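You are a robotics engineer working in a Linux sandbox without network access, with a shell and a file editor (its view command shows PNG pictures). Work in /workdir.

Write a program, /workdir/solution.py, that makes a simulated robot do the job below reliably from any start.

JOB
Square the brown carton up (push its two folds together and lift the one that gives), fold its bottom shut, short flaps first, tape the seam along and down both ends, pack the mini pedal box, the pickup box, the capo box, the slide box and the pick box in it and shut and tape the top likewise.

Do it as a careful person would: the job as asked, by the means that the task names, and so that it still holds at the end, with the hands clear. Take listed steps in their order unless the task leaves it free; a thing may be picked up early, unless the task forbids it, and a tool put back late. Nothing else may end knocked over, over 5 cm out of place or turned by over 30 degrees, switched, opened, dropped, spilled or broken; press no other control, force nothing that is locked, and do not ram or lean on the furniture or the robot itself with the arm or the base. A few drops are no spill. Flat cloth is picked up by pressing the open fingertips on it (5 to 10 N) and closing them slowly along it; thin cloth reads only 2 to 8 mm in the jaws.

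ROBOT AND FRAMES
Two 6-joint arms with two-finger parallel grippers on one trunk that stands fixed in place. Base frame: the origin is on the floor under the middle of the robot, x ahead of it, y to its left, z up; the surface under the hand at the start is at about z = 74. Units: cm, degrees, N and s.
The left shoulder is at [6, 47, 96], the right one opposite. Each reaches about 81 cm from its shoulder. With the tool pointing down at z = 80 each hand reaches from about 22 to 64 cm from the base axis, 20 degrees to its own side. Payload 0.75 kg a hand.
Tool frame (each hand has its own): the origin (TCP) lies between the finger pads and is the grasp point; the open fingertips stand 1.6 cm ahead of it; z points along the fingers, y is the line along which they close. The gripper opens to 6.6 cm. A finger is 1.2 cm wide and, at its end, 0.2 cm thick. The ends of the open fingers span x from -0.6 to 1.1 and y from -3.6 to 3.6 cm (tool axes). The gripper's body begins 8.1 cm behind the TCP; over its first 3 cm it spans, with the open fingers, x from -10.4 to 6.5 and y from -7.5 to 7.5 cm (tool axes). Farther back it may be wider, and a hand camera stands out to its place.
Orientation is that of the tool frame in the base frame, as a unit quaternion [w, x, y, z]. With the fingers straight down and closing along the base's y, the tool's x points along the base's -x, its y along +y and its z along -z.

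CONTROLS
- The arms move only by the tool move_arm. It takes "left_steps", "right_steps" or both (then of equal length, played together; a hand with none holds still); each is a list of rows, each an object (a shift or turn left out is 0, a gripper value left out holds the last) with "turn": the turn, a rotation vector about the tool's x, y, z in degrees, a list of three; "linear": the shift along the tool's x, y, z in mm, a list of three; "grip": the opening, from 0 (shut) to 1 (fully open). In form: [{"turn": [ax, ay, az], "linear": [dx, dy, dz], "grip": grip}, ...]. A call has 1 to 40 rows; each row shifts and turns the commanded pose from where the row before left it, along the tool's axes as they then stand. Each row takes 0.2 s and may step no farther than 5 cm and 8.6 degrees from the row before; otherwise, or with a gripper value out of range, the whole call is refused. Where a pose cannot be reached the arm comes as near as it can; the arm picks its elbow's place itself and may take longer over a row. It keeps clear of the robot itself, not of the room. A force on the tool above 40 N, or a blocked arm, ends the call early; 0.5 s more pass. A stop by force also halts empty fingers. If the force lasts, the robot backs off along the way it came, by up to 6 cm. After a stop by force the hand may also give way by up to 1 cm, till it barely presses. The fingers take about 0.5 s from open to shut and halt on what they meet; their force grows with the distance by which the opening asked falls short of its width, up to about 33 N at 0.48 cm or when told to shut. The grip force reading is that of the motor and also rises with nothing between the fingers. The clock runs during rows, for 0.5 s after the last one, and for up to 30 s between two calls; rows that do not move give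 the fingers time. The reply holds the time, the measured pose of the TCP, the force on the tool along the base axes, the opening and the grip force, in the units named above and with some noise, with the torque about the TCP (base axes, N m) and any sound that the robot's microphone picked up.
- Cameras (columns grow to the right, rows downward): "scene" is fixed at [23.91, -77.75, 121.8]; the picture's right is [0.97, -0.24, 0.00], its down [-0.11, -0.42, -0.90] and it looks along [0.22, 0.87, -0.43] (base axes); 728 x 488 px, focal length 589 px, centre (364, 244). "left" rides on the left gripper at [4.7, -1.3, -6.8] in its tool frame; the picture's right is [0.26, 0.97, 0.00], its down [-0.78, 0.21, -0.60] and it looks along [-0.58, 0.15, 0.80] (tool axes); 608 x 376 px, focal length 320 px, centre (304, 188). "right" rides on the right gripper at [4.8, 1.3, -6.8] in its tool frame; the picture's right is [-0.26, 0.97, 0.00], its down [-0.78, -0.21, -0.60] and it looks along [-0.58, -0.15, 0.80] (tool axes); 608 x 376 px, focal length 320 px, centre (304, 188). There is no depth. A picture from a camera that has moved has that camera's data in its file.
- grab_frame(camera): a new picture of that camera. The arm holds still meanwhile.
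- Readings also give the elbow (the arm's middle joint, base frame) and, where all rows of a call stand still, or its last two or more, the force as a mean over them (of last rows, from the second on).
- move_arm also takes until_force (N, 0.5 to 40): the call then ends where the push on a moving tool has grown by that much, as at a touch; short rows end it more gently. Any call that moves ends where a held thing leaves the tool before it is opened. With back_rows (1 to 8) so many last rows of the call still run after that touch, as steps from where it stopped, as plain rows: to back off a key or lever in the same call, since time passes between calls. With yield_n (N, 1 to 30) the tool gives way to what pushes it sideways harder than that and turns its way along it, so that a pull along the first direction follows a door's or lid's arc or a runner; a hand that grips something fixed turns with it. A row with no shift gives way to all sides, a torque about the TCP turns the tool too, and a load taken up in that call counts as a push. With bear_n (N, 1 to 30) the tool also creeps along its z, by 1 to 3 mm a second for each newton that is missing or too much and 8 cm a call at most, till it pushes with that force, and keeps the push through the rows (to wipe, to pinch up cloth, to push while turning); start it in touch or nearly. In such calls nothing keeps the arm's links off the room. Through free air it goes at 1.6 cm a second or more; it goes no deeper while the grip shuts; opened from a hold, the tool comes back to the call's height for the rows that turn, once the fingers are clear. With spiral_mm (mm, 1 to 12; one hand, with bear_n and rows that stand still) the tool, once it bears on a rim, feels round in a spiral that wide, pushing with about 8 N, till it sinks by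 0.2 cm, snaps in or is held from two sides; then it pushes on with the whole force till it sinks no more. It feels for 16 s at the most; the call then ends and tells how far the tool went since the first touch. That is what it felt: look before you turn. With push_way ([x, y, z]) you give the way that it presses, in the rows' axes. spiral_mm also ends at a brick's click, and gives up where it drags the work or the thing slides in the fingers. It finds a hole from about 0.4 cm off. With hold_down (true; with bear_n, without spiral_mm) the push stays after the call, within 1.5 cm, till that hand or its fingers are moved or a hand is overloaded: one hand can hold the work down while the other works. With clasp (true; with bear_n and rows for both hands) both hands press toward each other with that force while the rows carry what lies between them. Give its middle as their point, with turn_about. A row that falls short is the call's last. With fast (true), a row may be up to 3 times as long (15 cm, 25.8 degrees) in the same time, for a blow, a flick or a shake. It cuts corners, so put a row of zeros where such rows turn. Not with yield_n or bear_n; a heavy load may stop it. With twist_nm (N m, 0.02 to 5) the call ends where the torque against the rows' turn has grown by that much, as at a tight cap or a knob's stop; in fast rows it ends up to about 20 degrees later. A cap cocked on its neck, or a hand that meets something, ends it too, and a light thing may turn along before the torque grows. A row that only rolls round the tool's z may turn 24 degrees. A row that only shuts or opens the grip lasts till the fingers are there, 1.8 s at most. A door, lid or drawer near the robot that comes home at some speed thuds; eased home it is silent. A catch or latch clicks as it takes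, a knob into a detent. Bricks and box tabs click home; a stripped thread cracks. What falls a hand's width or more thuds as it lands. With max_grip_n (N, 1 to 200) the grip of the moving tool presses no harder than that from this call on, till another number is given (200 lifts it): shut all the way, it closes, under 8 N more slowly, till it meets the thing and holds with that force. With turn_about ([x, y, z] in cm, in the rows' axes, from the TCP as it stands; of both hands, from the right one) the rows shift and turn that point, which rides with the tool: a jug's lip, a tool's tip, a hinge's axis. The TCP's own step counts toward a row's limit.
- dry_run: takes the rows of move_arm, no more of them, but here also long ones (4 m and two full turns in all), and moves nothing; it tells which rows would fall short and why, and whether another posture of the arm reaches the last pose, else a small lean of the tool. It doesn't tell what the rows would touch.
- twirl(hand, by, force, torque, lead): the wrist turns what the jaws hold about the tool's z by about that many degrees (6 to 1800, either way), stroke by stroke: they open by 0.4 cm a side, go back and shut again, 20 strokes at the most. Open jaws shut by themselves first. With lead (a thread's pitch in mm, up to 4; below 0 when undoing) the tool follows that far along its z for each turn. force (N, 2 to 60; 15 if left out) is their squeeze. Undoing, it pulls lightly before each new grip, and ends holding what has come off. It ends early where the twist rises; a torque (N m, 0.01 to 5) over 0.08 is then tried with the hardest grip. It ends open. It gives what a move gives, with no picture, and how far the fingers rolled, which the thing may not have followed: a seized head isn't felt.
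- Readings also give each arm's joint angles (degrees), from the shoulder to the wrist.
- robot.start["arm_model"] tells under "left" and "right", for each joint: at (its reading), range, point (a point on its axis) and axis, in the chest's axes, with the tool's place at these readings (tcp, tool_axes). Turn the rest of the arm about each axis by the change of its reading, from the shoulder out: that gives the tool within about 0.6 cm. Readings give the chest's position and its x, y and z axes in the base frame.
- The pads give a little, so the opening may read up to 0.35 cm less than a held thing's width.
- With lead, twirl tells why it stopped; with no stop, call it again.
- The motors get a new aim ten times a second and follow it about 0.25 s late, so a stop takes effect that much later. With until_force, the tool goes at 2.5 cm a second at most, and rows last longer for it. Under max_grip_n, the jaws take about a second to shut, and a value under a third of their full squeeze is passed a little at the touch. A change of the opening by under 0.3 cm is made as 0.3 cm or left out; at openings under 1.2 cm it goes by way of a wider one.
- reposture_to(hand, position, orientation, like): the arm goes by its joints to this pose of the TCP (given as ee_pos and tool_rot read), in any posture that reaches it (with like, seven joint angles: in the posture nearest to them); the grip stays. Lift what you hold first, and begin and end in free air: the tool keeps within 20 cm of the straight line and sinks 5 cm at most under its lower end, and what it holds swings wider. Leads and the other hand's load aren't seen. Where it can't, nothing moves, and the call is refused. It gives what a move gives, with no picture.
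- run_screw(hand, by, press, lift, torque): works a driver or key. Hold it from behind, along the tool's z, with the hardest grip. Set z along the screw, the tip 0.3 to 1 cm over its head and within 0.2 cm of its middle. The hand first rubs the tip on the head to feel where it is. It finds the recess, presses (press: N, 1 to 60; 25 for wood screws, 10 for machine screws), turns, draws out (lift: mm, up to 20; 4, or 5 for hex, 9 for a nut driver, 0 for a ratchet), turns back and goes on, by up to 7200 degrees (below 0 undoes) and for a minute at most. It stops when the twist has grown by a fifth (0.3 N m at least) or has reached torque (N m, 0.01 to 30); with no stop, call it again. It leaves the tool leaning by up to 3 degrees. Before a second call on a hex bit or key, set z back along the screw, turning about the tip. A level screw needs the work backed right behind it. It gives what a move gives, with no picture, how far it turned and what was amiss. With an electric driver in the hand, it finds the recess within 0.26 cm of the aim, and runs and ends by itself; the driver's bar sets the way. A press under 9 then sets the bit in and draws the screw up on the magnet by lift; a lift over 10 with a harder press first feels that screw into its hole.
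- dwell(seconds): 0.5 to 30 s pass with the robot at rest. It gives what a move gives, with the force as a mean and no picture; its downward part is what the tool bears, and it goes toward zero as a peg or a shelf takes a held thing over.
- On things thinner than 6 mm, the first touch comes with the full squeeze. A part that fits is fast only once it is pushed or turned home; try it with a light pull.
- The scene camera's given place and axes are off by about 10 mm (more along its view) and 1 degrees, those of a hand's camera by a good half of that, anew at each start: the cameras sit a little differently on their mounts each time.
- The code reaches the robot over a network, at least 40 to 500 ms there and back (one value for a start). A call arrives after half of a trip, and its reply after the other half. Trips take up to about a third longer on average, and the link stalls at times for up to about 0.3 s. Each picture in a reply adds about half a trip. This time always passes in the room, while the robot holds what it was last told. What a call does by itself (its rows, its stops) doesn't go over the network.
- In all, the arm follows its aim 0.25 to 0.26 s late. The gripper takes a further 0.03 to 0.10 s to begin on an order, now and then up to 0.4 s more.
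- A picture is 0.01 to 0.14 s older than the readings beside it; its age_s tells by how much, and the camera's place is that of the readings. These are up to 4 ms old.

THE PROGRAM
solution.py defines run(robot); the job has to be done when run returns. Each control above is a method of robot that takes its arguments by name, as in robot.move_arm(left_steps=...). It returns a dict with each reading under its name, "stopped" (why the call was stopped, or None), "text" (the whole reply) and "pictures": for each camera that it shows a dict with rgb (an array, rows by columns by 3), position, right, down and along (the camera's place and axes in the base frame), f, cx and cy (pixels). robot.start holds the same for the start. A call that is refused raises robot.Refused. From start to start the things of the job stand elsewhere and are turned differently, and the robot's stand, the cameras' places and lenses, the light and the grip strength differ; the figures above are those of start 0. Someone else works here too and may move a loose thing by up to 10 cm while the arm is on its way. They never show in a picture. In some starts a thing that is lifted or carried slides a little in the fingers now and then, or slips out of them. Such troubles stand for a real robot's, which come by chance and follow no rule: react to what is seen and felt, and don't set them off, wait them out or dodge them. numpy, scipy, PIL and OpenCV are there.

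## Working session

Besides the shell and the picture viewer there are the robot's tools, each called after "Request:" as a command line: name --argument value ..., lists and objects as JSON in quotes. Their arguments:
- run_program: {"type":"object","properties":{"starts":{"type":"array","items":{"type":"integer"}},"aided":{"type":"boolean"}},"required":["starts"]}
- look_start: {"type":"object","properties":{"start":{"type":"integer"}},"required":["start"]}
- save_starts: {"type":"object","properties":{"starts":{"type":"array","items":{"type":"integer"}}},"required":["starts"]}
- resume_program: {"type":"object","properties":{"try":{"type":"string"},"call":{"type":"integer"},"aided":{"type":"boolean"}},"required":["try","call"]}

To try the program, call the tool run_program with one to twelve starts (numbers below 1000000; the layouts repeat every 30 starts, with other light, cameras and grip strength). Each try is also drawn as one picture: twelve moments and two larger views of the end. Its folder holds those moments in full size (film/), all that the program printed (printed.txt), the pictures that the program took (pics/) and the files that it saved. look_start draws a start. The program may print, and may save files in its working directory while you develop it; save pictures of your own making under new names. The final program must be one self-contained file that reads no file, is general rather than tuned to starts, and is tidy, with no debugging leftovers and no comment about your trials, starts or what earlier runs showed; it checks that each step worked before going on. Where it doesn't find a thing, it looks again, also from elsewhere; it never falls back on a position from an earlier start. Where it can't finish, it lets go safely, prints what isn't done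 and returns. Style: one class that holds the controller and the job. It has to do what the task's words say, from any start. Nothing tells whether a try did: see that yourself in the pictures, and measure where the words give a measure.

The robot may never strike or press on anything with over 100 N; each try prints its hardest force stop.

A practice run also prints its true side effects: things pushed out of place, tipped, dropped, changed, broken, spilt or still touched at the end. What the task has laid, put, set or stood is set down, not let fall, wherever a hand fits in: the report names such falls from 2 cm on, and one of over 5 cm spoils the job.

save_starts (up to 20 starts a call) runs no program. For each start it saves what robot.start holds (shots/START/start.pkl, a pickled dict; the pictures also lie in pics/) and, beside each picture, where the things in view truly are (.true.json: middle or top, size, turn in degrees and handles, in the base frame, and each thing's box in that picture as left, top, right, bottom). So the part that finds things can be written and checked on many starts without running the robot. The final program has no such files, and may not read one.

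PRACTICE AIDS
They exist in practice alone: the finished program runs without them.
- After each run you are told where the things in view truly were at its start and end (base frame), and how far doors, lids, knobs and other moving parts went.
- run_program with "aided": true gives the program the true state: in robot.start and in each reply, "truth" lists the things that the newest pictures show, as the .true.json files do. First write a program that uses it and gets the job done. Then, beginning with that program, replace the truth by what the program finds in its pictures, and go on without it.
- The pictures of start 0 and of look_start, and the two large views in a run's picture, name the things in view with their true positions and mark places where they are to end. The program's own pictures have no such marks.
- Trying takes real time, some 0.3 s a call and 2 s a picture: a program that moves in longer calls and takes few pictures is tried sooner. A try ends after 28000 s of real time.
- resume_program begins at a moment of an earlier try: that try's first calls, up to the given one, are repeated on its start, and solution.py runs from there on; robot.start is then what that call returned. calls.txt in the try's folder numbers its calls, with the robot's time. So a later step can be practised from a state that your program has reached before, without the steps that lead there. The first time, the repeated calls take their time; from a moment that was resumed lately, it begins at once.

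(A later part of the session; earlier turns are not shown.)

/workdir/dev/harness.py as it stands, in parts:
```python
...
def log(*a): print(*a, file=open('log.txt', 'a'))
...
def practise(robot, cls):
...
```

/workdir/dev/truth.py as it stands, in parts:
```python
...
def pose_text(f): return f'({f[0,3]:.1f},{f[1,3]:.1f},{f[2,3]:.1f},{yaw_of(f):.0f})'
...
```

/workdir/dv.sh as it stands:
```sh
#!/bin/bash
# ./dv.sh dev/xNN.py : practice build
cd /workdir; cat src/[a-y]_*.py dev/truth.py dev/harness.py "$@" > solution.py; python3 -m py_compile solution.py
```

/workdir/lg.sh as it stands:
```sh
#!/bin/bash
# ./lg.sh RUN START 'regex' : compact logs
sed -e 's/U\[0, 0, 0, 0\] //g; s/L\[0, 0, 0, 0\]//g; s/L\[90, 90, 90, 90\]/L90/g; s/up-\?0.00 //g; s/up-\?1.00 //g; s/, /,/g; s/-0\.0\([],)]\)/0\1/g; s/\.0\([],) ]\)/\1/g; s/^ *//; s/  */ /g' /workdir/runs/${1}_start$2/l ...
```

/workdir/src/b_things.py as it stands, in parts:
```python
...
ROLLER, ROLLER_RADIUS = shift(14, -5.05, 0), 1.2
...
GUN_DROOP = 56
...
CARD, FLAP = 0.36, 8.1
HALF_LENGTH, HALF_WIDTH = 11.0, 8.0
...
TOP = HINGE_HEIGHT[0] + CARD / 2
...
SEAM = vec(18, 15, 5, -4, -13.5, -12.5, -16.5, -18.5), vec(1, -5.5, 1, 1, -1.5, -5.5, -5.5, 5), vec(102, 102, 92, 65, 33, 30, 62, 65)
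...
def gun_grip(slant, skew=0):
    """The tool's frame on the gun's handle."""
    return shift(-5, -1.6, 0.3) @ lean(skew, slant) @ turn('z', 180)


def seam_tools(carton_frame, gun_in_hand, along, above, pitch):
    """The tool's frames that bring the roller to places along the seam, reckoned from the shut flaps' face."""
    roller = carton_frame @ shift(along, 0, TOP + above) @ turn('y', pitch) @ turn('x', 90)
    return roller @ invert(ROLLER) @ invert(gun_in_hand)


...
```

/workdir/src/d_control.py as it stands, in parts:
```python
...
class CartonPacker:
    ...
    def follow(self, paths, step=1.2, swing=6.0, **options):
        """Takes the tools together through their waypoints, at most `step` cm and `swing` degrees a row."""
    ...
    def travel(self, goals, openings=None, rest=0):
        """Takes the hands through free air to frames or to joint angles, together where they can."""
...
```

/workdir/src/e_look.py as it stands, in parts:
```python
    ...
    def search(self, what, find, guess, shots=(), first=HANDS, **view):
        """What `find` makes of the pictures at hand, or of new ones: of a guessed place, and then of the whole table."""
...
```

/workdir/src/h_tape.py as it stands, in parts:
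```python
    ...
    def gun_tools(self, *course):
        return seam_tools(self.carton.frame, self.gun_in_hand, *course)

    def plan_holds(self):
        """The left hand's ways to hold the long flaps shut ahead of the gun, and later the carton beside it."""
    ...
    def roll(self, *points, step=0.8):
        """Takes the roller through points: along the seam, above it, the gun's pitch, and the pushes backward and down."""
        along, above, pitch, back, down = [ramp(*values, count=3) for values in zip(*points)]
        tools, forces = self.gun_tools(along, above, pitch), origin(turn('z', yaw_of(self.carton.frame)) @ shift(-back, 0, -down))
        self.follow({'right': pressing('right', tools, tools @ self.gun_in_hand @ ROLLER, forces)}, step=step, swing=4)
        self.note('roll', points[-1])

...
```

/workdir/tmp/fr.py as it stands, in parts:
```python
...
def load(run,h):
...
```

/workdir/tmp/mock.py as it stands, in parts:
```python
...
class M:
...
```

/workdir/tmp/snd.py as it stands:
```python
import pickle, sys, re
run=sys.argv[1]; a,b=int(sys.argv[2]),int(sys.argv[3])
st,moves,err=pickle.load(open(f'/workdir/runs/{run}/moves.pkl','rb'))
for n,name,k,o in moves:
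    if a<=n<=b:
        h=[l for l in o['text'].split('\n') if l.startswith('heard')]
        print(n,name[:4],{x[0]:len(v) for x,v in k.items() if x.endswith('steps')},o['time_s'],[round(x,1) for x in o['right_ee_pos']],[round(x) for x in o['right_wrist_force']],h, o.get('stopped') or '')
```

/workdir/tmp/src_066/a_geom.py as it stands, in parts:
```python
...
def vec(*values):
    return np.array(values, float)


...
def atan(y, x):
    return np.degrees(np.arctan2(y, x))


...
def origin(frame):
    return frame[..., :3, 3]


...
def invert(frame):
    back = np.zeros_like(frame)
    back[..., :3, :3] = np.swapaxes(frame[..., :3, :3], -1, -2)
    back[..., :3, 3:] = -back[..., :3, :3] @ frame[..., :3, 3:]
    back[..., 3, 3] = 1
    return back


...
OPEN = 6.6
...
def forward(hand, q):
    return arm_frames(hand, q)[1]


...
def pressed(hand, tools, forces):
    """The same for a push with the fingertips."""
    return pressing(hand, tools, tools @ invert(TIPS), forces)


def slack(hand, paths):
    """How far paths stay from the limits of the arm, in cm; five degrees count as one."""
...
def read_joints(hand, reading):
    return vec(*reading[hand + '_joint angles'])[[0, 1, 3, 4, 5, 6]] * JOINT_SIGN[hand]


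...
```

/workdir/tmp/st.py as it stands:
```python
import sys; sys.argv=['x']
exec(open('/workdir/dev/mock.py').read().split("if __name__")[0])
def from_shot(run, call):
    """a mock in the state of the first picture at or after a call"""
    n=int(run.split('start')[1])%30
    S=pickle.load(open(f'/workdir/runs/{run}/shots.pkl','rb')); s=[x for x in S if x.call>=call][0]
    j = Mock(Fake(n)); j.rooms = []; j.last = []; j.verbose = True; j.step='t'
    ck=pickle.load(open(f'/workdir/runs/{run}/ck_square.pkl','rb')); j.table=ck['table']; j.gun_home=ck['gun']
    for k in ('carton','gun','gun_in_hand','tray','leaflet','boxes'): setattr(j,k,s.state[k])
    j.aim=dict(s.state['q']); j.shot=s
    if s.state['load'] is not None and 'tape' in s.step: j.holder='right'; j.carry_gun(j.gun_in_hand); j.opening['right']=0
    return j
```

```bash
cd /workdir && ls runs/069_start72/pics | grep -v json | head -40 | tr '\n' ' '; cat tmp/crop.py; python3 tmp/snd.py 067_start72 560 570 | cut -c1-200
```

```text
594_right.png 596_right.png 604_right.png 606_left.png 609_left.png 613_scene.png 615_scene.png 617_scene.png 619_scene.png 621_scene.png 623_scene.png 625_scene.png 627_scene.png 629_scene.png 631_scene.png 636_scene.png 638_scene.png 640_scene.png 642_scene.png 644_scene.png 646_scene.png 648_scene.png 650_scene.png 652_scene.png 654_scene.png 656_scene.png 658_scene.png 660_scene.png import sys,glob,cv2,numpy as np
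run=sorted(glob.glob('/workdir/runs/*'))[-1]
x0,y0,x1,y1,cols=map(int,sys.argv[1:6]); sc=float(sys.argv[6])
fs=[f for p in sys.argv[7:] for f in sorted(glob.glob(p if p.startswith('/') else run+'/'+p))]
ims=[]
for f in fs:
    im=cv2.resize(cv2.imread(f)[y0:y1,x0:x1],None,fx=sc,fy=sc,interpolation=cv2.INTER_CUBIC); cv2.putText(im,f.split('/')[-1][:-4],(3,14),0,.5,(0,255,255),1); ims.append(im)
h=max(i.shape[0] for i in ims); w=max(i.shape[1] for i in ims)
ims=[np.pad(i,((0,h-i.shape[0]),(0,w-i.shape[1]),(0,0))) for i in ims]
while len(ims)%cols: ims.append(ims[0]*0)
cv2.imwrite('/workdir/tmp/s.png',np.vstack([np.hstack(ims[i:i+cols]) for i in range(0,len(ims),cols)]))
560 move {'l': 10} 1376.1 [59.7, -29.4, 103.0] [-13, -2, -8] [] 
561 move {'r': 8} 1378.4 [54.7, -25.4, 96.5] [19, 4, -5] [] 
562 move {'r': 6} 1380.2 [53.5, -24.5, 96.2] [20, 2, -6] ['heard: rip'] 
563 move {'r': 5} 1381.9 [52.6, -23.8, 96.2] [21, 1, -6] ['heard: rip'] 
564 move {'r': 5} 1383.5 [52.3, -23.7, 96.3] [22, 0, -5] [] 
565 move {'r': 7} 1385.7 [52.1, -23.5, 99.5] [5, -5, -13] ['heard: rip, snap, rip'] 
566 move {'r': 13} 1389.0 [51.3, -22.8, 104.3] [19, 3, 1] ['heard: rip'] 
567 move {'r': 7} 1391.0 [51.5, -23.5, 102.1] [-1, -4, -3] ['heard: rip'] 
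568 move {'r': 5} 1392.7 [51.5, -23.5, 100.6] [8, -2, 3] ['heard: rip'] 
569 move {'r': 5} 1394.5 [51.4, -23.6, 99.2] [7, -3, 3] ['heard: rip'] 
570 move {'r': 15} 1398.4 [51.9, -31.2, 116.9] [-18, -2, -16] ['heard: rip, snap'] 
```

```bash
cd /workdir && python3 tmp/crop.py 330 40 640 300 3 1.6 'pics/61[357]_scene.png' 'pics/62[135]_scene.png'; ls runs/067_start72/film
```

```text
00_0s.png
01_103s.png
02_189s.png
03_255s.png
04_370s.png
05_572s.png
06_805s.png
07_1012s.png
08_1215s.png
09_1311s.png
10_1624s.png
11_1991s.png
```

View /workdir/tmp/s.png

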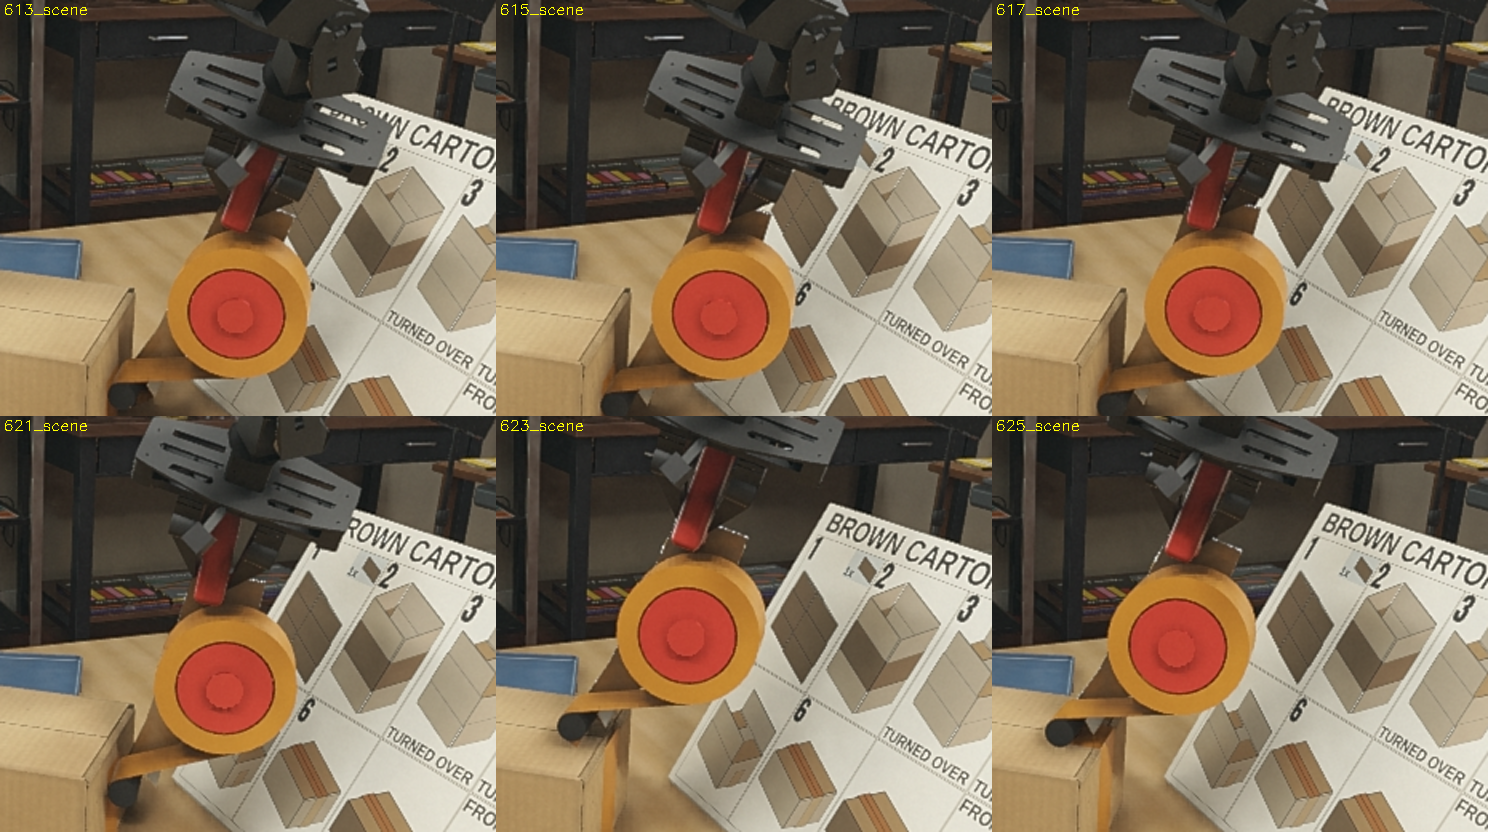

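```bash
cd /workdir && cat > dev/x2.py <<'EOF'
class X(Dev):
    NOTES = ('roll',)
    def check_carton(s, shots): pass
    def look_at_tape(s, end): raise KeyboardInterrupt
    def tape_seam(self):
        hold, brace = self.plan_holds()
        corner, end, top = HALF_LENGTH + CARD, HALF_LENGTH + CARD + ROLLER_RADIUS, ROLLER_RADIUS
        self.travel({'left': hold(8)[0], 'right': self.gun_tools(20, 0, 100)}, {'left': OPEN}, rest=1)
        self.follow({'left': hold(vec(5, 1))}, step=0.8)
        self.follow({'left': pressed('left', hold(0.5), vec(0, 0, -15))}, step=0.7, rest=1, openings={'left': 4.5})
        for F in (0, 2.5, 5, 7.5, 10, 12.5, 15, 18):
            log('F', F)
            self.roll((end + 1.5, -5.5, 102, 0, 0), (end + 0.5, -5.5, 102, 0, 0), step=1.5)
            self.roll((end, -5.5, 102, F, 0), (end, -5.5, 102, F, 0))
            self.roll((end, -5.5, 102, F, 0), (end, -1.5, 102, F, -2))
            self.roll((end, -1.5, 102, F, -2), (end + 1.5, -1.5, 102, 0, 0))
        raise KeyboardInterrupt
def run(robot):
    try: practise(robot, X)
    except KeyboardInterrupt: pass
EOF
./dv.sh dev/x2.py
```

```text
(no output)
```

Request:
resume_program --try "067_start72" --call 126 --aided true

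```text
start 72: the program ran to its end; ended at 466 s after 82 calls; force stops 0; side effects: order carton back bottom is still touched; order carton front bottom is still touched; order gun is still touched; picture: runs/070_start72/film.png
truly, at the start (base frame, cm): brown carton middle [42.4, -23.2, 74.2], turned -91.0 degrees; mini pedal box middle [54.4, 17.9, 76.6], turned -114.0 degrees; brown carton inside top [37.9, -23.1, 82.3], turned -91.0 degrees; pickup box middle [48.6, 5.1, 76.0], turned -114.0 degrees; capo box middle [47.2, 24.4, 75.6], turned -116.0 degrees; slide box middle [42.8, 14.5, 76.0], turned -116.0 degrees; pick box middle [38.7, 5.6, 75.4], turned -113.0 degrees; brown carton left wall middle [42.4, -20.2, 74.8], turned to 2.0 degrees (shut 90.0, open 0.0); brown carton left bottom flap middle [33.7, -20.0, 74.8], turned to 0.0 degrees (shut 90.0, open 0.0); brown carton front bottom flap middle [33.3, -23.0, 74.2], turned to 0.0 degrees (shut 90.0, open 0.0); brown carton left top flap middle [51.2, -20.3, 74.8], turned to 0.0 degrees (shut 90.0, open 0.0); brown carton front top flap middle [51.5, -23.4, 74.2], turned to 0.0 degrees (shut 90.0, open 0.0); brown carton back wall middle [42.1, -39.2, 75.1], turned to 178.0 degrees (shut 90.0, open 0.0); blue order tray middle [47.2, 13.2, 74.6], turned 156.0 degrees; brown carton back bottom flap middle [32.9, -39.0, 75.1], turned to 0.0 degrees (shut 90.0, open 0.0); brown carton back top flap middle [51.2, -39.3, 75.1], turned to 0.0 degrees (shut 90.0, open 0.0)
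truly, at the end (base frame, cm): brown carton middle [42.8, -6.9, 87.1], turned 144.0 degrees; mini pedal box middle [54.4, 17.9, 76.6], turned -114.0 degrees; brown carton inside top [37.9, -13.5, 91.6], turned 144.0 degrees; brown carton back bottom flap middle [35.4, -16.8, 92.2], turned to 90.4 degrees (shut 90.0, open 0.0); brown carton front bottom flap middle [40.4, -10.2, 92.2], turned to 90.4 degrees (shut 90.0, open 0.0); red tape gun middle [55.1, -27.2, 102.0], turned 144.0 degrees; brown carton right wall middle [28.9, -6.9, 87.1], turned to 89.4 degrees (shut 90.0, open 0.0); brown carton left bottom flap middle [43.6, -17.7, 91.6], turned to 92.6 degrees (shut 90.0, open 0.0); brown carton back wall middle [33.0, -20.0, 87.1], turned to 90.6 degrees (shut 90.0, open 0.0); brown carton left wall middle [46.9, -20.1, 87.1], turned to 89.4 degrees (shut 90.0, open 0.0); brown carton right top flap middle [28.9, -6.9, 78.4], turned to -0.0 degrees (shut 90.0, open 0.0); brown carton back top flap middle [33.0, -20.0, 78.0], turned to 0.4 degrees (shut 90.0, open 0.0); brown carton left top flap middle [46.9, -20.1, 78.4], turned to 0.0 degrees (shut 90.0, open 0.0); carton leaflet middle [68.0, -31.0, 87.3], turned -90.0 degrees; blue order tray middle [47.2, 13.2, 74.6], turned 156.0 degrees
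truly, parts that move: brown carton left wall turns from 90 (shut) to 0 (open) degrees: 2 at the start, 2 to 135.1 on the way, 89.4 at the end; brown carton left bottom flap turns from 90 (shut) to 0 (open) degrees: 0 at the start, 0 to 152.5 on the way, 92.6 at the end; brown carton front bottom flap turns from 90 (shut) to 0 (open) degrees: 0 at the start, 0 to 91 on the way, 90.4 at the end; brown carton left top flap turns from 90 (shut) to 0 (open) degrees: 0 at the start, 0 to 0 on the way, 0 at the end; brown carton front top flap turns from 90 (shut) to 0 (open) degrees: 0 at the start, -0.3 to 1.3 on the way, -0.2 at the end; brown carton back wall turns from 90 (shut) to 0 (open) degrees: 178 at the start, 45 to 178 on the way, 90.6 at the end; brown carton back bottom flap turns from 90 (shut) to 0 (open) degrees: 0 at the start, -4.7 to 90.8 on the way, 90.4 at the end; brown carton back top flap turns from 90 (shut) to 0 (open) degrees: 0 at the start, 0 to 2 on the way, 0.4 at the end
resumed /workdir/runs/067_start72/ck_tape.pkl
[] end 466 s, real 155, cpu 4
```

```bash
cd /workdir && ./lg.sh 070 72 | sed 's/F \[[^]]*\] //; s/ sh9.*L0//; s/ sh9[^ ]* U\[[^]]*\]//; s/ e \[[^]]*\]/ e/; s/tape roll //; s/,102,/,/' | cut -c1-200 | grep -v '\[13.06'
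```

```text
128 tape gun (41.1,-67.1,76.9,1) (-0.3,-0.3,0,0) 
132 tape gripped the handle 2.17 e [0,-0.1,-0.1] [-4,3,6] 
140 tape grip [-5.5 -1.6 -0.5] phi53.3 [-5.7 -1.8 -0.3] phi53.3 2.17 
F 0
147 [12.56,-5.5,0,0] roller [12.83,-0.14,-5.85] e102 phi53 e [0.1,0.1,-0.5] [20,4,-1] (37.9,-13.6,87.1,-36) sh89 U[90,92,90,86] L[1,0,0,0] 
149 [12.56,-1.5,0,-2] roller [12.71,-0.12,-1.36] e102 phi53 e [0.1,0.1,-0.5] [-2,0,-12] (37.9,-13.6,87.1,-36) sh89 U[90,92,90,86] L[1,0,0,0] 
151 [14.06,-1.5,0,0] roller [14.44,-0.36,-1.49] e102 phi53 e [0,-0.1,-0.1] [-19,-2,-12] (37.9,-13.6,87.1,-36) sh89 U[90,92,90,86] L[1,0,0,0] 
F 2.5
155 [12.56,-5.5,2.5,0] roller [12.53,-0.22,-5.8] e103 phi53 e [0.4,-0.3,-0.4] [22,3,0] (37.9,-13.6,87.1,-36) sh89 U[90,92,90,86] 
157 [12.56,-1.5,2.5,-2] roller [12.58,-0.28,-1.33] e102 phi53 e [0.3,-0.3,-0.5] [-1,-2,-12] (37.9,-13.6,87.1,-36) sh89 U[90,92,90,86] 
159 [14.06,-1.5,0,0] roller [14.25,-0.04,-1.45] e102 phi54 e [-0.1,0.1,0] [-18,-4,-13] (37.9,-13.6,87.1,-36) sh89 U[90,92,90,86] 
F 5
163 [12.56,-5.5,5,0] roller [12.17,-0.59,-5.86] e103 phi53 e [0.4,-0.6,-0.3] [22,1,0] (37.9,-13.5,87.1,-36) sh89 U[90,92,90,86] 
165 [12.56,-1.5,5,-2] roller [12.14,-0.57,-1.57] e103 phi52 e [0.3,-0.5,-0.6] [1,-2,-12] (37.9,-13.5,87.1,-36) sh89 U[90,92,90,86] 
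167 [14.06,-1.5,0,0] roller [14.42,-0.49,-1.48] e102 phi53 e [-0.1,0,0] [-13,-1,-8] (37.9,-13.5,87.1,-36) sh89 U[90,92,90,86] 
F 7.5
171 [12.56,-5.5,7.5,0] roller [11.64,-0.85,-5.92] e104 phi52 e [0.4,-0.8,-0.4] [22,2,0] (37.9,-13.5,87.1,-36) sh89 U[90,92,90,86] 
173 [12.56,-1.5,7.5,-2] roller [11.59,-0.34,-1.36] e104 phi53 e [0.4,-0.6,-0.4] [-1,-2,-12] (37.9,-13.5,87.1,-36) sh89 U[90,92,90,86] 
175 [14.06,-1.5,0,0] roller [14.3,-0.44,-1.53] e102 phi53 e [-0.1,0.1,-0.1] [-18,-3,-14] (37.9,-13.5,87.1,-36) sh89 U[90,92,90,86] 
F 10
179 [12.56,-5.5,10,0] roller [11.33,-0.6,-6.08] e104 phi53 e [0.6,-0.9,-0.3] [23,2,-1] (37.9,-13.5,87.1,-36) sh89 U[90,93,90,86] 
181 [12.56,-1.5,10,-2] roller [11.39,-0.44,-1.82] e104 phi53 e [0.6,-0.8,-0.7] [3,-3,-12] (37.9,-13.5,87.1,-36) sh89 U[90,93,90,86] rip
183 [14.06,-1.5,0,0] roller [14.27,-0.38,-1.74] e102 phi53 e [-0.1,0.1,-0.1] [-19,-3,-13] (37.9,-13.5,87.1,-36) sh89 U[90,93,90,86] 
F 12.5
187 [12.56,-5.5,12.5,0] roller [11.15,-0.98,-6.26] e104 phi52 e [0.8,-1.3,-0.3] [16,-1,-6] (37.9,-13.5,87.1,-36) sh89 U[90,93,90,86] 
189 [12.56,-1.5,12.5,-2] roller [11,-0.53,-1.77] e104 phi52 e [0.7,-1,-0.5] [3,-4,-12] (37.9,-13.5,87.1,-36) sh89 U[90,93,90,86] rip
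191 [14.06,-1.5,0,0] roller [14.26,-0.58,-2.05] e102 phi52 e [0,0.1,-0.1] [-18,-4,-11] (37.9,-13.5,87.1,-36) sh89 U[90,93,90,86] 
F 15
195 [12.56,-5.5,15,0] roller [10.65,-1.47,-6.56] e105 phi50 e [0.8,-1.1,-0.3] [24,2,-3] (37.9,-13.5,87.1,-36) sh89 U[90,93,90,86] 
197 [12.56,-1.5,15,-2] roller [10.46,-1.12,-2.06] e105 phi51 e [0.6,-0.9,-0.5] [4,-4,-12] (37.9,-13.5,87.1,-36) sh89 U[90,93,90,86] 
199 [14.06,-1.5,0,0] roller [14.52,-1.16,-2.25] e102 phi51 e [0,0,0] [-18,-4,-12] (37.9,-13.5,87.1,-36) sh89 U[90,93,90,86] 
F 18
203 [12.56,-5.5,18,0] roller [9.97,-2.11,-6.68] e106 phi49 e [0.8,-1,-0.3] [22,1,-2] (37.9,-13.5,87.1,-36) sh89 U[90,93,90,86] 
205 [12.56,-1.5,18,-2] roller [9.85,-1.92,-2.28] e106 phi49 e [0.6,-0.9,-0.6] [4,-3,-12] (37.9,-13.5,87.1,-36) sh89 U[90,93,90,86] 
207 [14.06,-1.5,0,0] roller [14.04,-0.79,-2.95] e102 phi54 e [-0.1,0.1,-0.1] [-18,-4,-12] (37.9,-13.5,87.1,-36) sh89 U[90,93,90,86] 
```

```bash
cd /workdir && ls runs/070_start72/pics | grep scene.png | tr '\n' ' '; f=($(ls runs/070_start72/pics/*scene.png)); python3 tmp/crop.py 340 0 560 200 4 1.7 ${f[2]/#/\/workdir\/} ${f[10]/#/\/workdir\/} ${f[14]/#/\/workdir\/} ${f[18]/#/\/workdir\/} ${f[22]/#/\/workdir\/} ${f[26]/#/\/workdir\/} ${f[30]/#/\/workdir\/} ${f[31]/#/\/workdir\/}
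```

```text
174_scene.png 176_scene.png 178_scene.png 180_scene.png 182_scene.png 184_scene.png 186_scene.png 188_scene.png 190_scene.png 192_scene.png 194_scene.png 196_scene.png 198_scene.png 200_scene.png 202_scene.png 204_scene.png 206_scene.png 208_scene.png 210_scene.png 212_scene.png 214_scene.png 216_scene.png 218_scene.png 220_scene.png 222_scene.png 224_scene.png 226_scene.png 228_scene.png 230_scene.png 232_scene.png 234_scene.png 236_scene.png 
```

View /workdir/tmp/s.png

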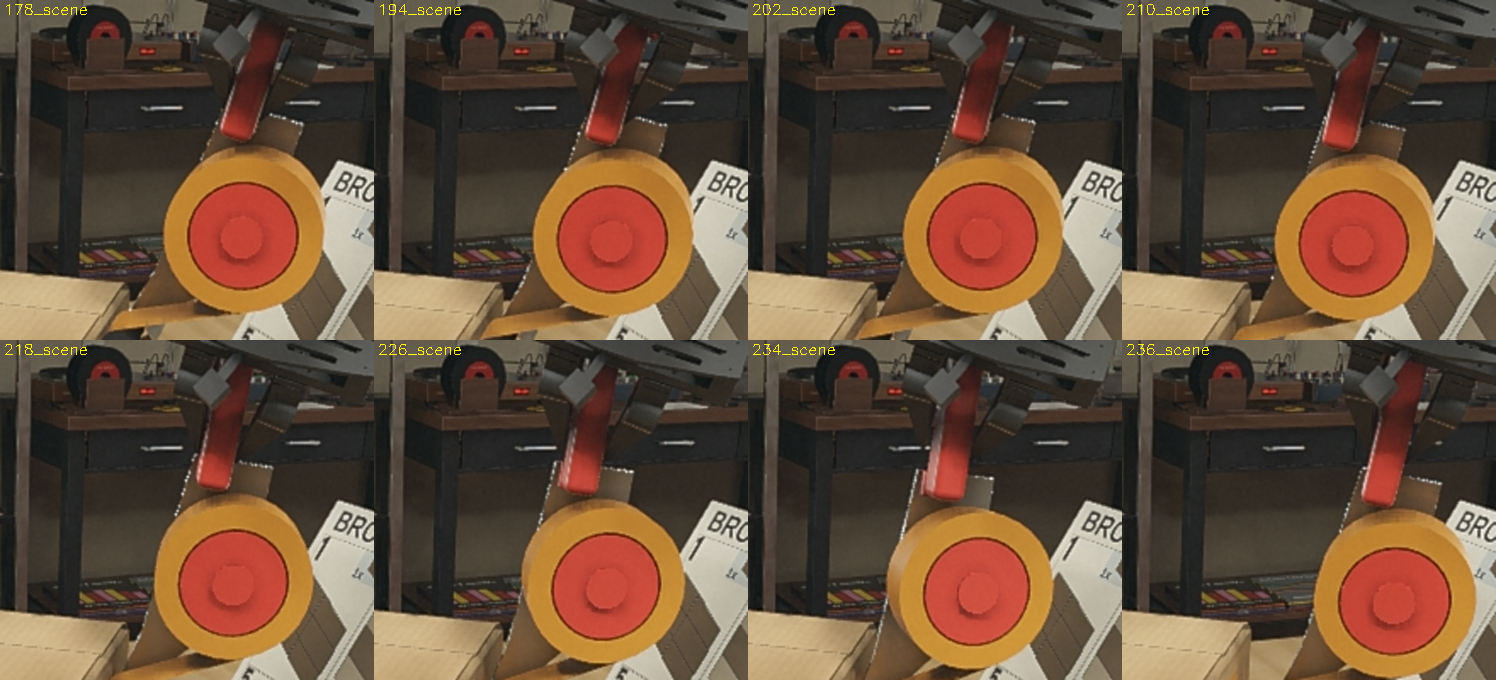

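```bash
cd /workdir && f=($(ls runs/070_start72/pics/*scene.png)); python3 tmp/crop.py 360 120 540 270 4 2.0 ${f[2]/#/\/workdir\/} ${f[10]/#/\/workdir\/} ${f[14]/#/\/workdir\/} ${f[18]/#/\/workdir\/} ${f[22]/#/\/workdir\/} ${f[26]/#/\/workdir\/} ${f[30]/#/\/workdir\/} ${f[31]/#/\/workdir\/}; python3 tmp/snd.py 070_start72 140 208 | grep -c move; python3 - <<'EOF'
import pickle
a,m,e=pickle.load(open('/workdir/runs/070_start72/moves.pkl','rb'))
print([(n,o['right_grip_width']) for n,name,k,o in m if n>144][2::4])
EOF
```

```text
36
[(149, 2.17), (157, 2.17), (165, 2.2), (173, 2.26), (181, 2.32), (189, 2.41), (197, 2.55), (205, 2.7)]
```

View /workdir/tmp/s.png

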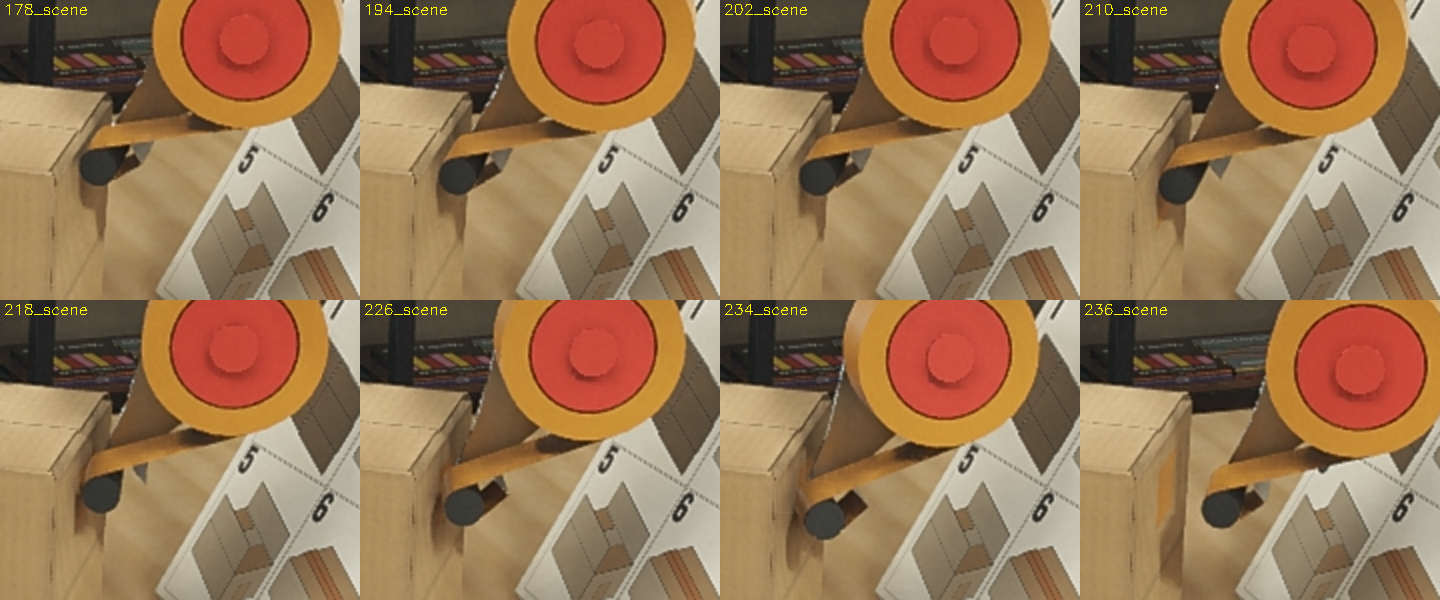

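```bash
cd /workdir && cat > tmp/gw.py <<'EOF'
import pickle,sys,re
for d in sys.argv[1:]:
    a,m,e=pickle.load(open(f'/workdir/runs/{d}/moves.pkl','rb')); M={n:o for n,name,k,o in m}
    out=''
    for l in open(f'/workdir/runs/{d}/log.txt'):
        w=l.split()
        if len(w)<3 or not w[1].startswith('tape'): continue
        if w[2]=='held': out+=f'\n{d[-2:]} {w[0]:>4} {w[1][4:] or "1"} f{M[int(w[0])]["right_finger_force"]:.0f}'
        if w[2]=='roll':
            n=max(k for k in M if k<=int(w[0]))
            out+=(' |' if re.search(r'roll \[(10.96, 2|-13.46|-16.5)',l) else '')+' %d'%round(100*(M[n]['right_grip_width']-2.17))+('r' if 'rip' in l else '')+('S' if 'snap' in l else '')
        if w[2]=='WITHDRAW': out+=' W'
    print(re.sub('( W)+',' W',out),end='')
print()
EOF
python3 tmp/gw.py 067_start{78,72,81,76,82,68,61,65} 069_start72
```

```text
 W
78  150 1 f30 1 1 4 7 13r | 1r 1r 4r 4r 4 1r 1 4r 7r | 1 1 1r 1r 1 | 1 1S
78  494 2 f30 1 1r 7 13 13rS | 1r 1r 1 4r 4r 4 1r 1 1r 7r | 1r 1 1r 1 4rS 4r | 4r 4S
72  145 1 f20 0 6 15 18 27r 27 | 0 6rS 9 12r 12r 12 12 6r 6r 9 12r | 0 0 3r 3 6r 9 | 9 9S
72  209 1 f20 0 6 15 15 15r | 0r 9r 12r 12r 12r 12 3r 3 6r 12r | 3 3 3 6r 9r 9 | 12 9S
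72  560 2 f19 0 6r 15r 15 18rS | 18r 18r 18r 18r W
72  609 2 f20 0 6r 15 18 24rS 24 | 27r 24r 24 24 W
72  695 2 f20 0 6r 15 15 21rS | 21r 18r 18r 18r W
72  744 2 f19 0 6r 15r 15 18rS | 0r 3r 9 12r 12r 12 6r 3 6r 12r | 3r 3 3r 6 12rS 12r 15r | 12 12S
81  143 1 f28 0 3 9 11 11r | 0r 1r 4r 4r 4 0r 0r 1r 6r | 0 0 0r 1r 1 | 3 3S W
81  510 2 f28 0 4r 10r 11 12rS | 0r 1r 3r 3r 3 0r 0r 1r 9r | 0 0 1r 1rS 3r | 3 3S W
76  186 1 f23 1 4 11 11 16r | 1r 4r 11r 11 13r 13r 11r 1r 1 11r 11r | 6 6 6r 11r 13 16 | 11 11S W
82  143 1 f27 -1 3 11 11 11r | -1r 3r 7r 7r 7r 7 -1r -1 3r 7r | -1 -1 -1r 3r 3 | 3 3S
82  469 2 f27 -1 3r 7r 11 11rS | -1r 3r 3r 3r 3 -1r -1 3r 11r | -1r -1 3r 3 7rS 7r | 11 11S
68  142 1 f24 1 4 10 12 14r | -1r 10r 12 12r 12r 12 12 1r 1 10r 12r | 6r 6 8r 12 12r 12 | 10 10S
68  487 2 f23 1 6r 14r 14 14rS | 1r 6r 10r 12r 12r 12 1r 1 8r 12r | 1r 1 8r 12 12rS 12r | 10 10S
61  136 1 f25 0 0 5 9 12r | 0r 0r 4 6r 6r 6 0r 0 5r 11r | 0r 0 2r 4r 5 | 6 6S
61  455 2 f26 0 6r 12 12 12rS | 0r 0r 2 6r 6r 6 0r 0r 6r 11r | 0r 0 4r 6 11rS 12r | 11 9S
65  142 1 f26 0 3 12 12 12r | 0r 6r 12r 12 12r 12r 12 12 0r 0 3r 12r | 0 0 3r 3 6r 9 | 9 9S
65  468 2 f26 0 3r 9r 12 12rS | 0r 0r 3 6r 6r 6 0r 0r 6r 12r | 0r 0 3r 6 9rS 12r | 9 9S
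72  560 2 f20 0 12r 18 24rS 24 | 0r 3r 3 6r 9r 9 9r 9r 6 12r | 3 3 6 9r 15rS 15r | 12 12S
```

```bash
cd /workdir && cat > tmp/q5.py <<'EOF'
exec(open('/workdir/tmp/st.py').read())
import re
for d in ['067_start%d'%k for k in (78,72,81,76,82,68,61,65)]:
    a,m,e=pickle.load(open(f'/workdir/runs/{d}/moves.pkl','rb')); M={n:o for n,name,k,o in m}
    S=pickle.load(open(f'/workdir/runs/{d}/shots.pkl','rb'))
    out=''
    for l in open(f'/workdir/runs/{d}/log.txt'):
        w=l.split()
        if len(w)>2 and w[2]=='held':
            st=[x for x in S if x.call<=int(w[0])][-1].state; c=st['carton']; g=invert(gun_grip(GUN_DROOP)); pts=[]
        if len(w)>2 and w[2]=='roll':
            n=int(w[0]); T=forward('right',read_joints('right',M[n])+e['right'][:6]); R=invert(c.frame)@T@g@ROLLER
            pts.append((slack('right',T[None]),*(origin(R)-vec(0,0,TOP)),atan(-R[2,0],R[0,0])))
            if '-18.5' in l:
                P=np.array(pts); far=P[P[:,1]<-10]; i=far[:,1].argmin() 
                print(d[-2:],w[1],pose_text(c.frame),'min',P[P[:,0].argmin()],'SEAM',np.array([slack('right',t[None]) for t in seam_tools(c.frame,g,*SEAM)]),'| corner',P[[k for k in range(len(P)) if P[k,1]<-11.5][0]][1:],'low',P[-3][1:],P[-2][1:])
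EOF
OMP_NUM_THREADS=1 python3 tmp/q5.py | sed 's/  */ /g'
```

```text
78 tape (35.2,-18.0,87.1,-40) min [ 5.8 -15.7 2.3 -2.4 32.6] SEAM [6.5 7.4 7.4 7.4 5.3 5.8 7.4 6.5] | corner [-15.7 2.3 -2.4 32.6] low [-12.7 2.4 -7.3 29.2] [-17.8 2.5 -6.7 60.7]
78 tape2 (35.2,-18.6,79.2,-45) min [ 5.3 -12.3 2.5 -7.4 31.2] SEAM [7.4 7.4 7.4 7.4 5.8 5.5 7.4 7.4] | corner [-15.3 2.4 -2.4 33.8] low [-12.3 2.5 -7.4 31.2] [-17.1 2.7 -6.9 62.6]
72 tape (37.6,-13.9,87.1,-36) min [ 6. -19.6 1.7 4.8 66. ] SEAM [2.7 7.4 7.4 7.4 6.1 6.6 7.4 5.8] | corner [-11.6 1.8 0. 41.1] low [-12.1 1.6 -7.1 31.1] [-17.5 1.8 -7. 62.8]
72 tape (37.6,-13.6,87.1,-36) min [ 4.7 -19.6 0. 4.6 63.7] SEAM [2.6 7.4 7.4 7.4 6.1 6.6 7.4 5.5] | corner [-15.7 -0. -2.3 32.2] low [-12.2 -0.3 -7.3 29. ] [-17.5 0.1 -7.2 60.4]
72 tape2 (34.8,-8.0,79.2,-38) min [ 2.6 -15. 1.4 -2.4 34.5] SEAM [7.4 7.4 7.4 7.4 3.1 2.9 7.4 4.6] | corner [-15. 1.4 -2.4 34.5] low [-11.4 1.4 -7.1 31.5] [-16.4 1.6 -7.7 62.9]
81 tape (35.5,-13.8,87.1,-46) min [ 1. -16.4 1.8 -1.9 34.3] SEAM [7.4 7.4 7.4 7.4 2.1 3.4 7.4 1.6] | corner [-11.8 1.7 0.8 41. ] low [-13.3 1.6 -6.8 31. ] [-18.1 1.8 -6. 62.6]
81 tape2 (35.2,-12.8,79.2,-45) min [ 1.7 -16. 1.7 -2.1 33.7] SEAM [7.4 7.4 7.3 7.4 3.5 3. 7.4 5.5] | corner [-16. 1.7 -2.1 33.7] low [-12.8 1.7 -7.1 30.1] [-17.7 1.7 -6.6 61.7]
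76 tape (35.1,-14.0,87.1,-42) min [ 3.7 -15.8 1.9 -2.4 34.3] SEAM [7.1 7.4 7.4 7.4 4.5 5. 7.4 3.4] | corner [-15.8 1.9 -2.4 34.3] low [-12.1 1.6 -7.5 31.1] [-17.3 1.9 -7.4 62.5]
82 tape (37.5,-13.5,87.1,-40) min [ 3.1 -20. 0.6 5. 65.1] SEAM [4.1 7.4 7.4 7.4 5.4 5.9 7.4 4.1] | corner [-15.8 0.9 -2.1 33.9] low [-12.7 0.7 -7. 30.2] [-17.7 0.8 -6.7 61.9]
82 tape2 (37.5,-13.8,79.2,-41) min [ 4.4 -12.1 0.9 -7.5 30.1] SEAM [7.4 7.4 7.4 7.4 5.8 4.9 7.4 7.4] | corner [-15.2 1. -2.3 33.2] low [-12.1 0.9 -7.5 30.1] [-16.9 1.3 -7.2 61.5]
68 tape (36.5,-13.5,87.1,-42) min [ 2.5 -19.5 1.3 4.5 63.9] SEAM [6. 7.4 7.4 7.4 4.1 5.2 7.4 2.9] | corner [-15.3 1.4 -2.6 32.1] low [-12.2 1.3 -7.5 29.4] [-17.2 1.4 -7.3 60.6]
68 tape2 (36.0,-14.0,79.2,-41) min [ 4.4 -12.1 1.2 -7.4 31. ] SEAM [7.4 7.4 7.4 7.4 5.8 4.8 7.4 7.4] | corner [-15. 1. -2.3 33.6] low [-12.1 1.2 -7.4 31. ] [-17. 1.3 -7.3 61.9]
61 tape (38.6,-14.0,87.1,-42) min [ 4.4 -20. 2. 4.5 63.7] SEAM [4.1 7.4 7.4 7.4 5.3 5.8 7.4 3.6] | corner [-15.7 2.1 -2.7 32.3] low [-12.7 1.9 -7.6 29.1] [-17.8 2.2 -7. 60.7]
61 tape2 (38.4,-13.8,79.2,-40) min [ 5.1 -11.9 1.8 -7.8 31.8] SEAM [7.4 7.4 7.4 7.4 6. 5. 7.4 7.4] | corner [-15. 1.9 -2.6 34.3] low [-11.9 1.8 -7.8 31.8] [-16.7 2. -7.5 62.9]
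65 tape (37.6,-13.4,87.1,-42) min [ 3. -19.7 1.4 4.8 65.5] SEAM [5.1 7.4 7.4 7.4 4.3 5.4 7.4 2.9] | corner [-15.7 1.5 -2.1 34. ] low [-12.4 1.3 -7.2 30.7] [-17.4 1.7 -7.1 62. ]
65 tape2 (37.4,-13.6,79.2,-41) min [ 4.8 -12. 1.5 -7.5 31.7] SEAM [7.4 7.4 7.4 7.4 5.7 4.7 7.4 7.4] | corner [-15.2 1.4 -2.5 33.9] low [-12. 1.5 -7.5 31.7] [-16.7 1.7 -7.4 62.8]
```

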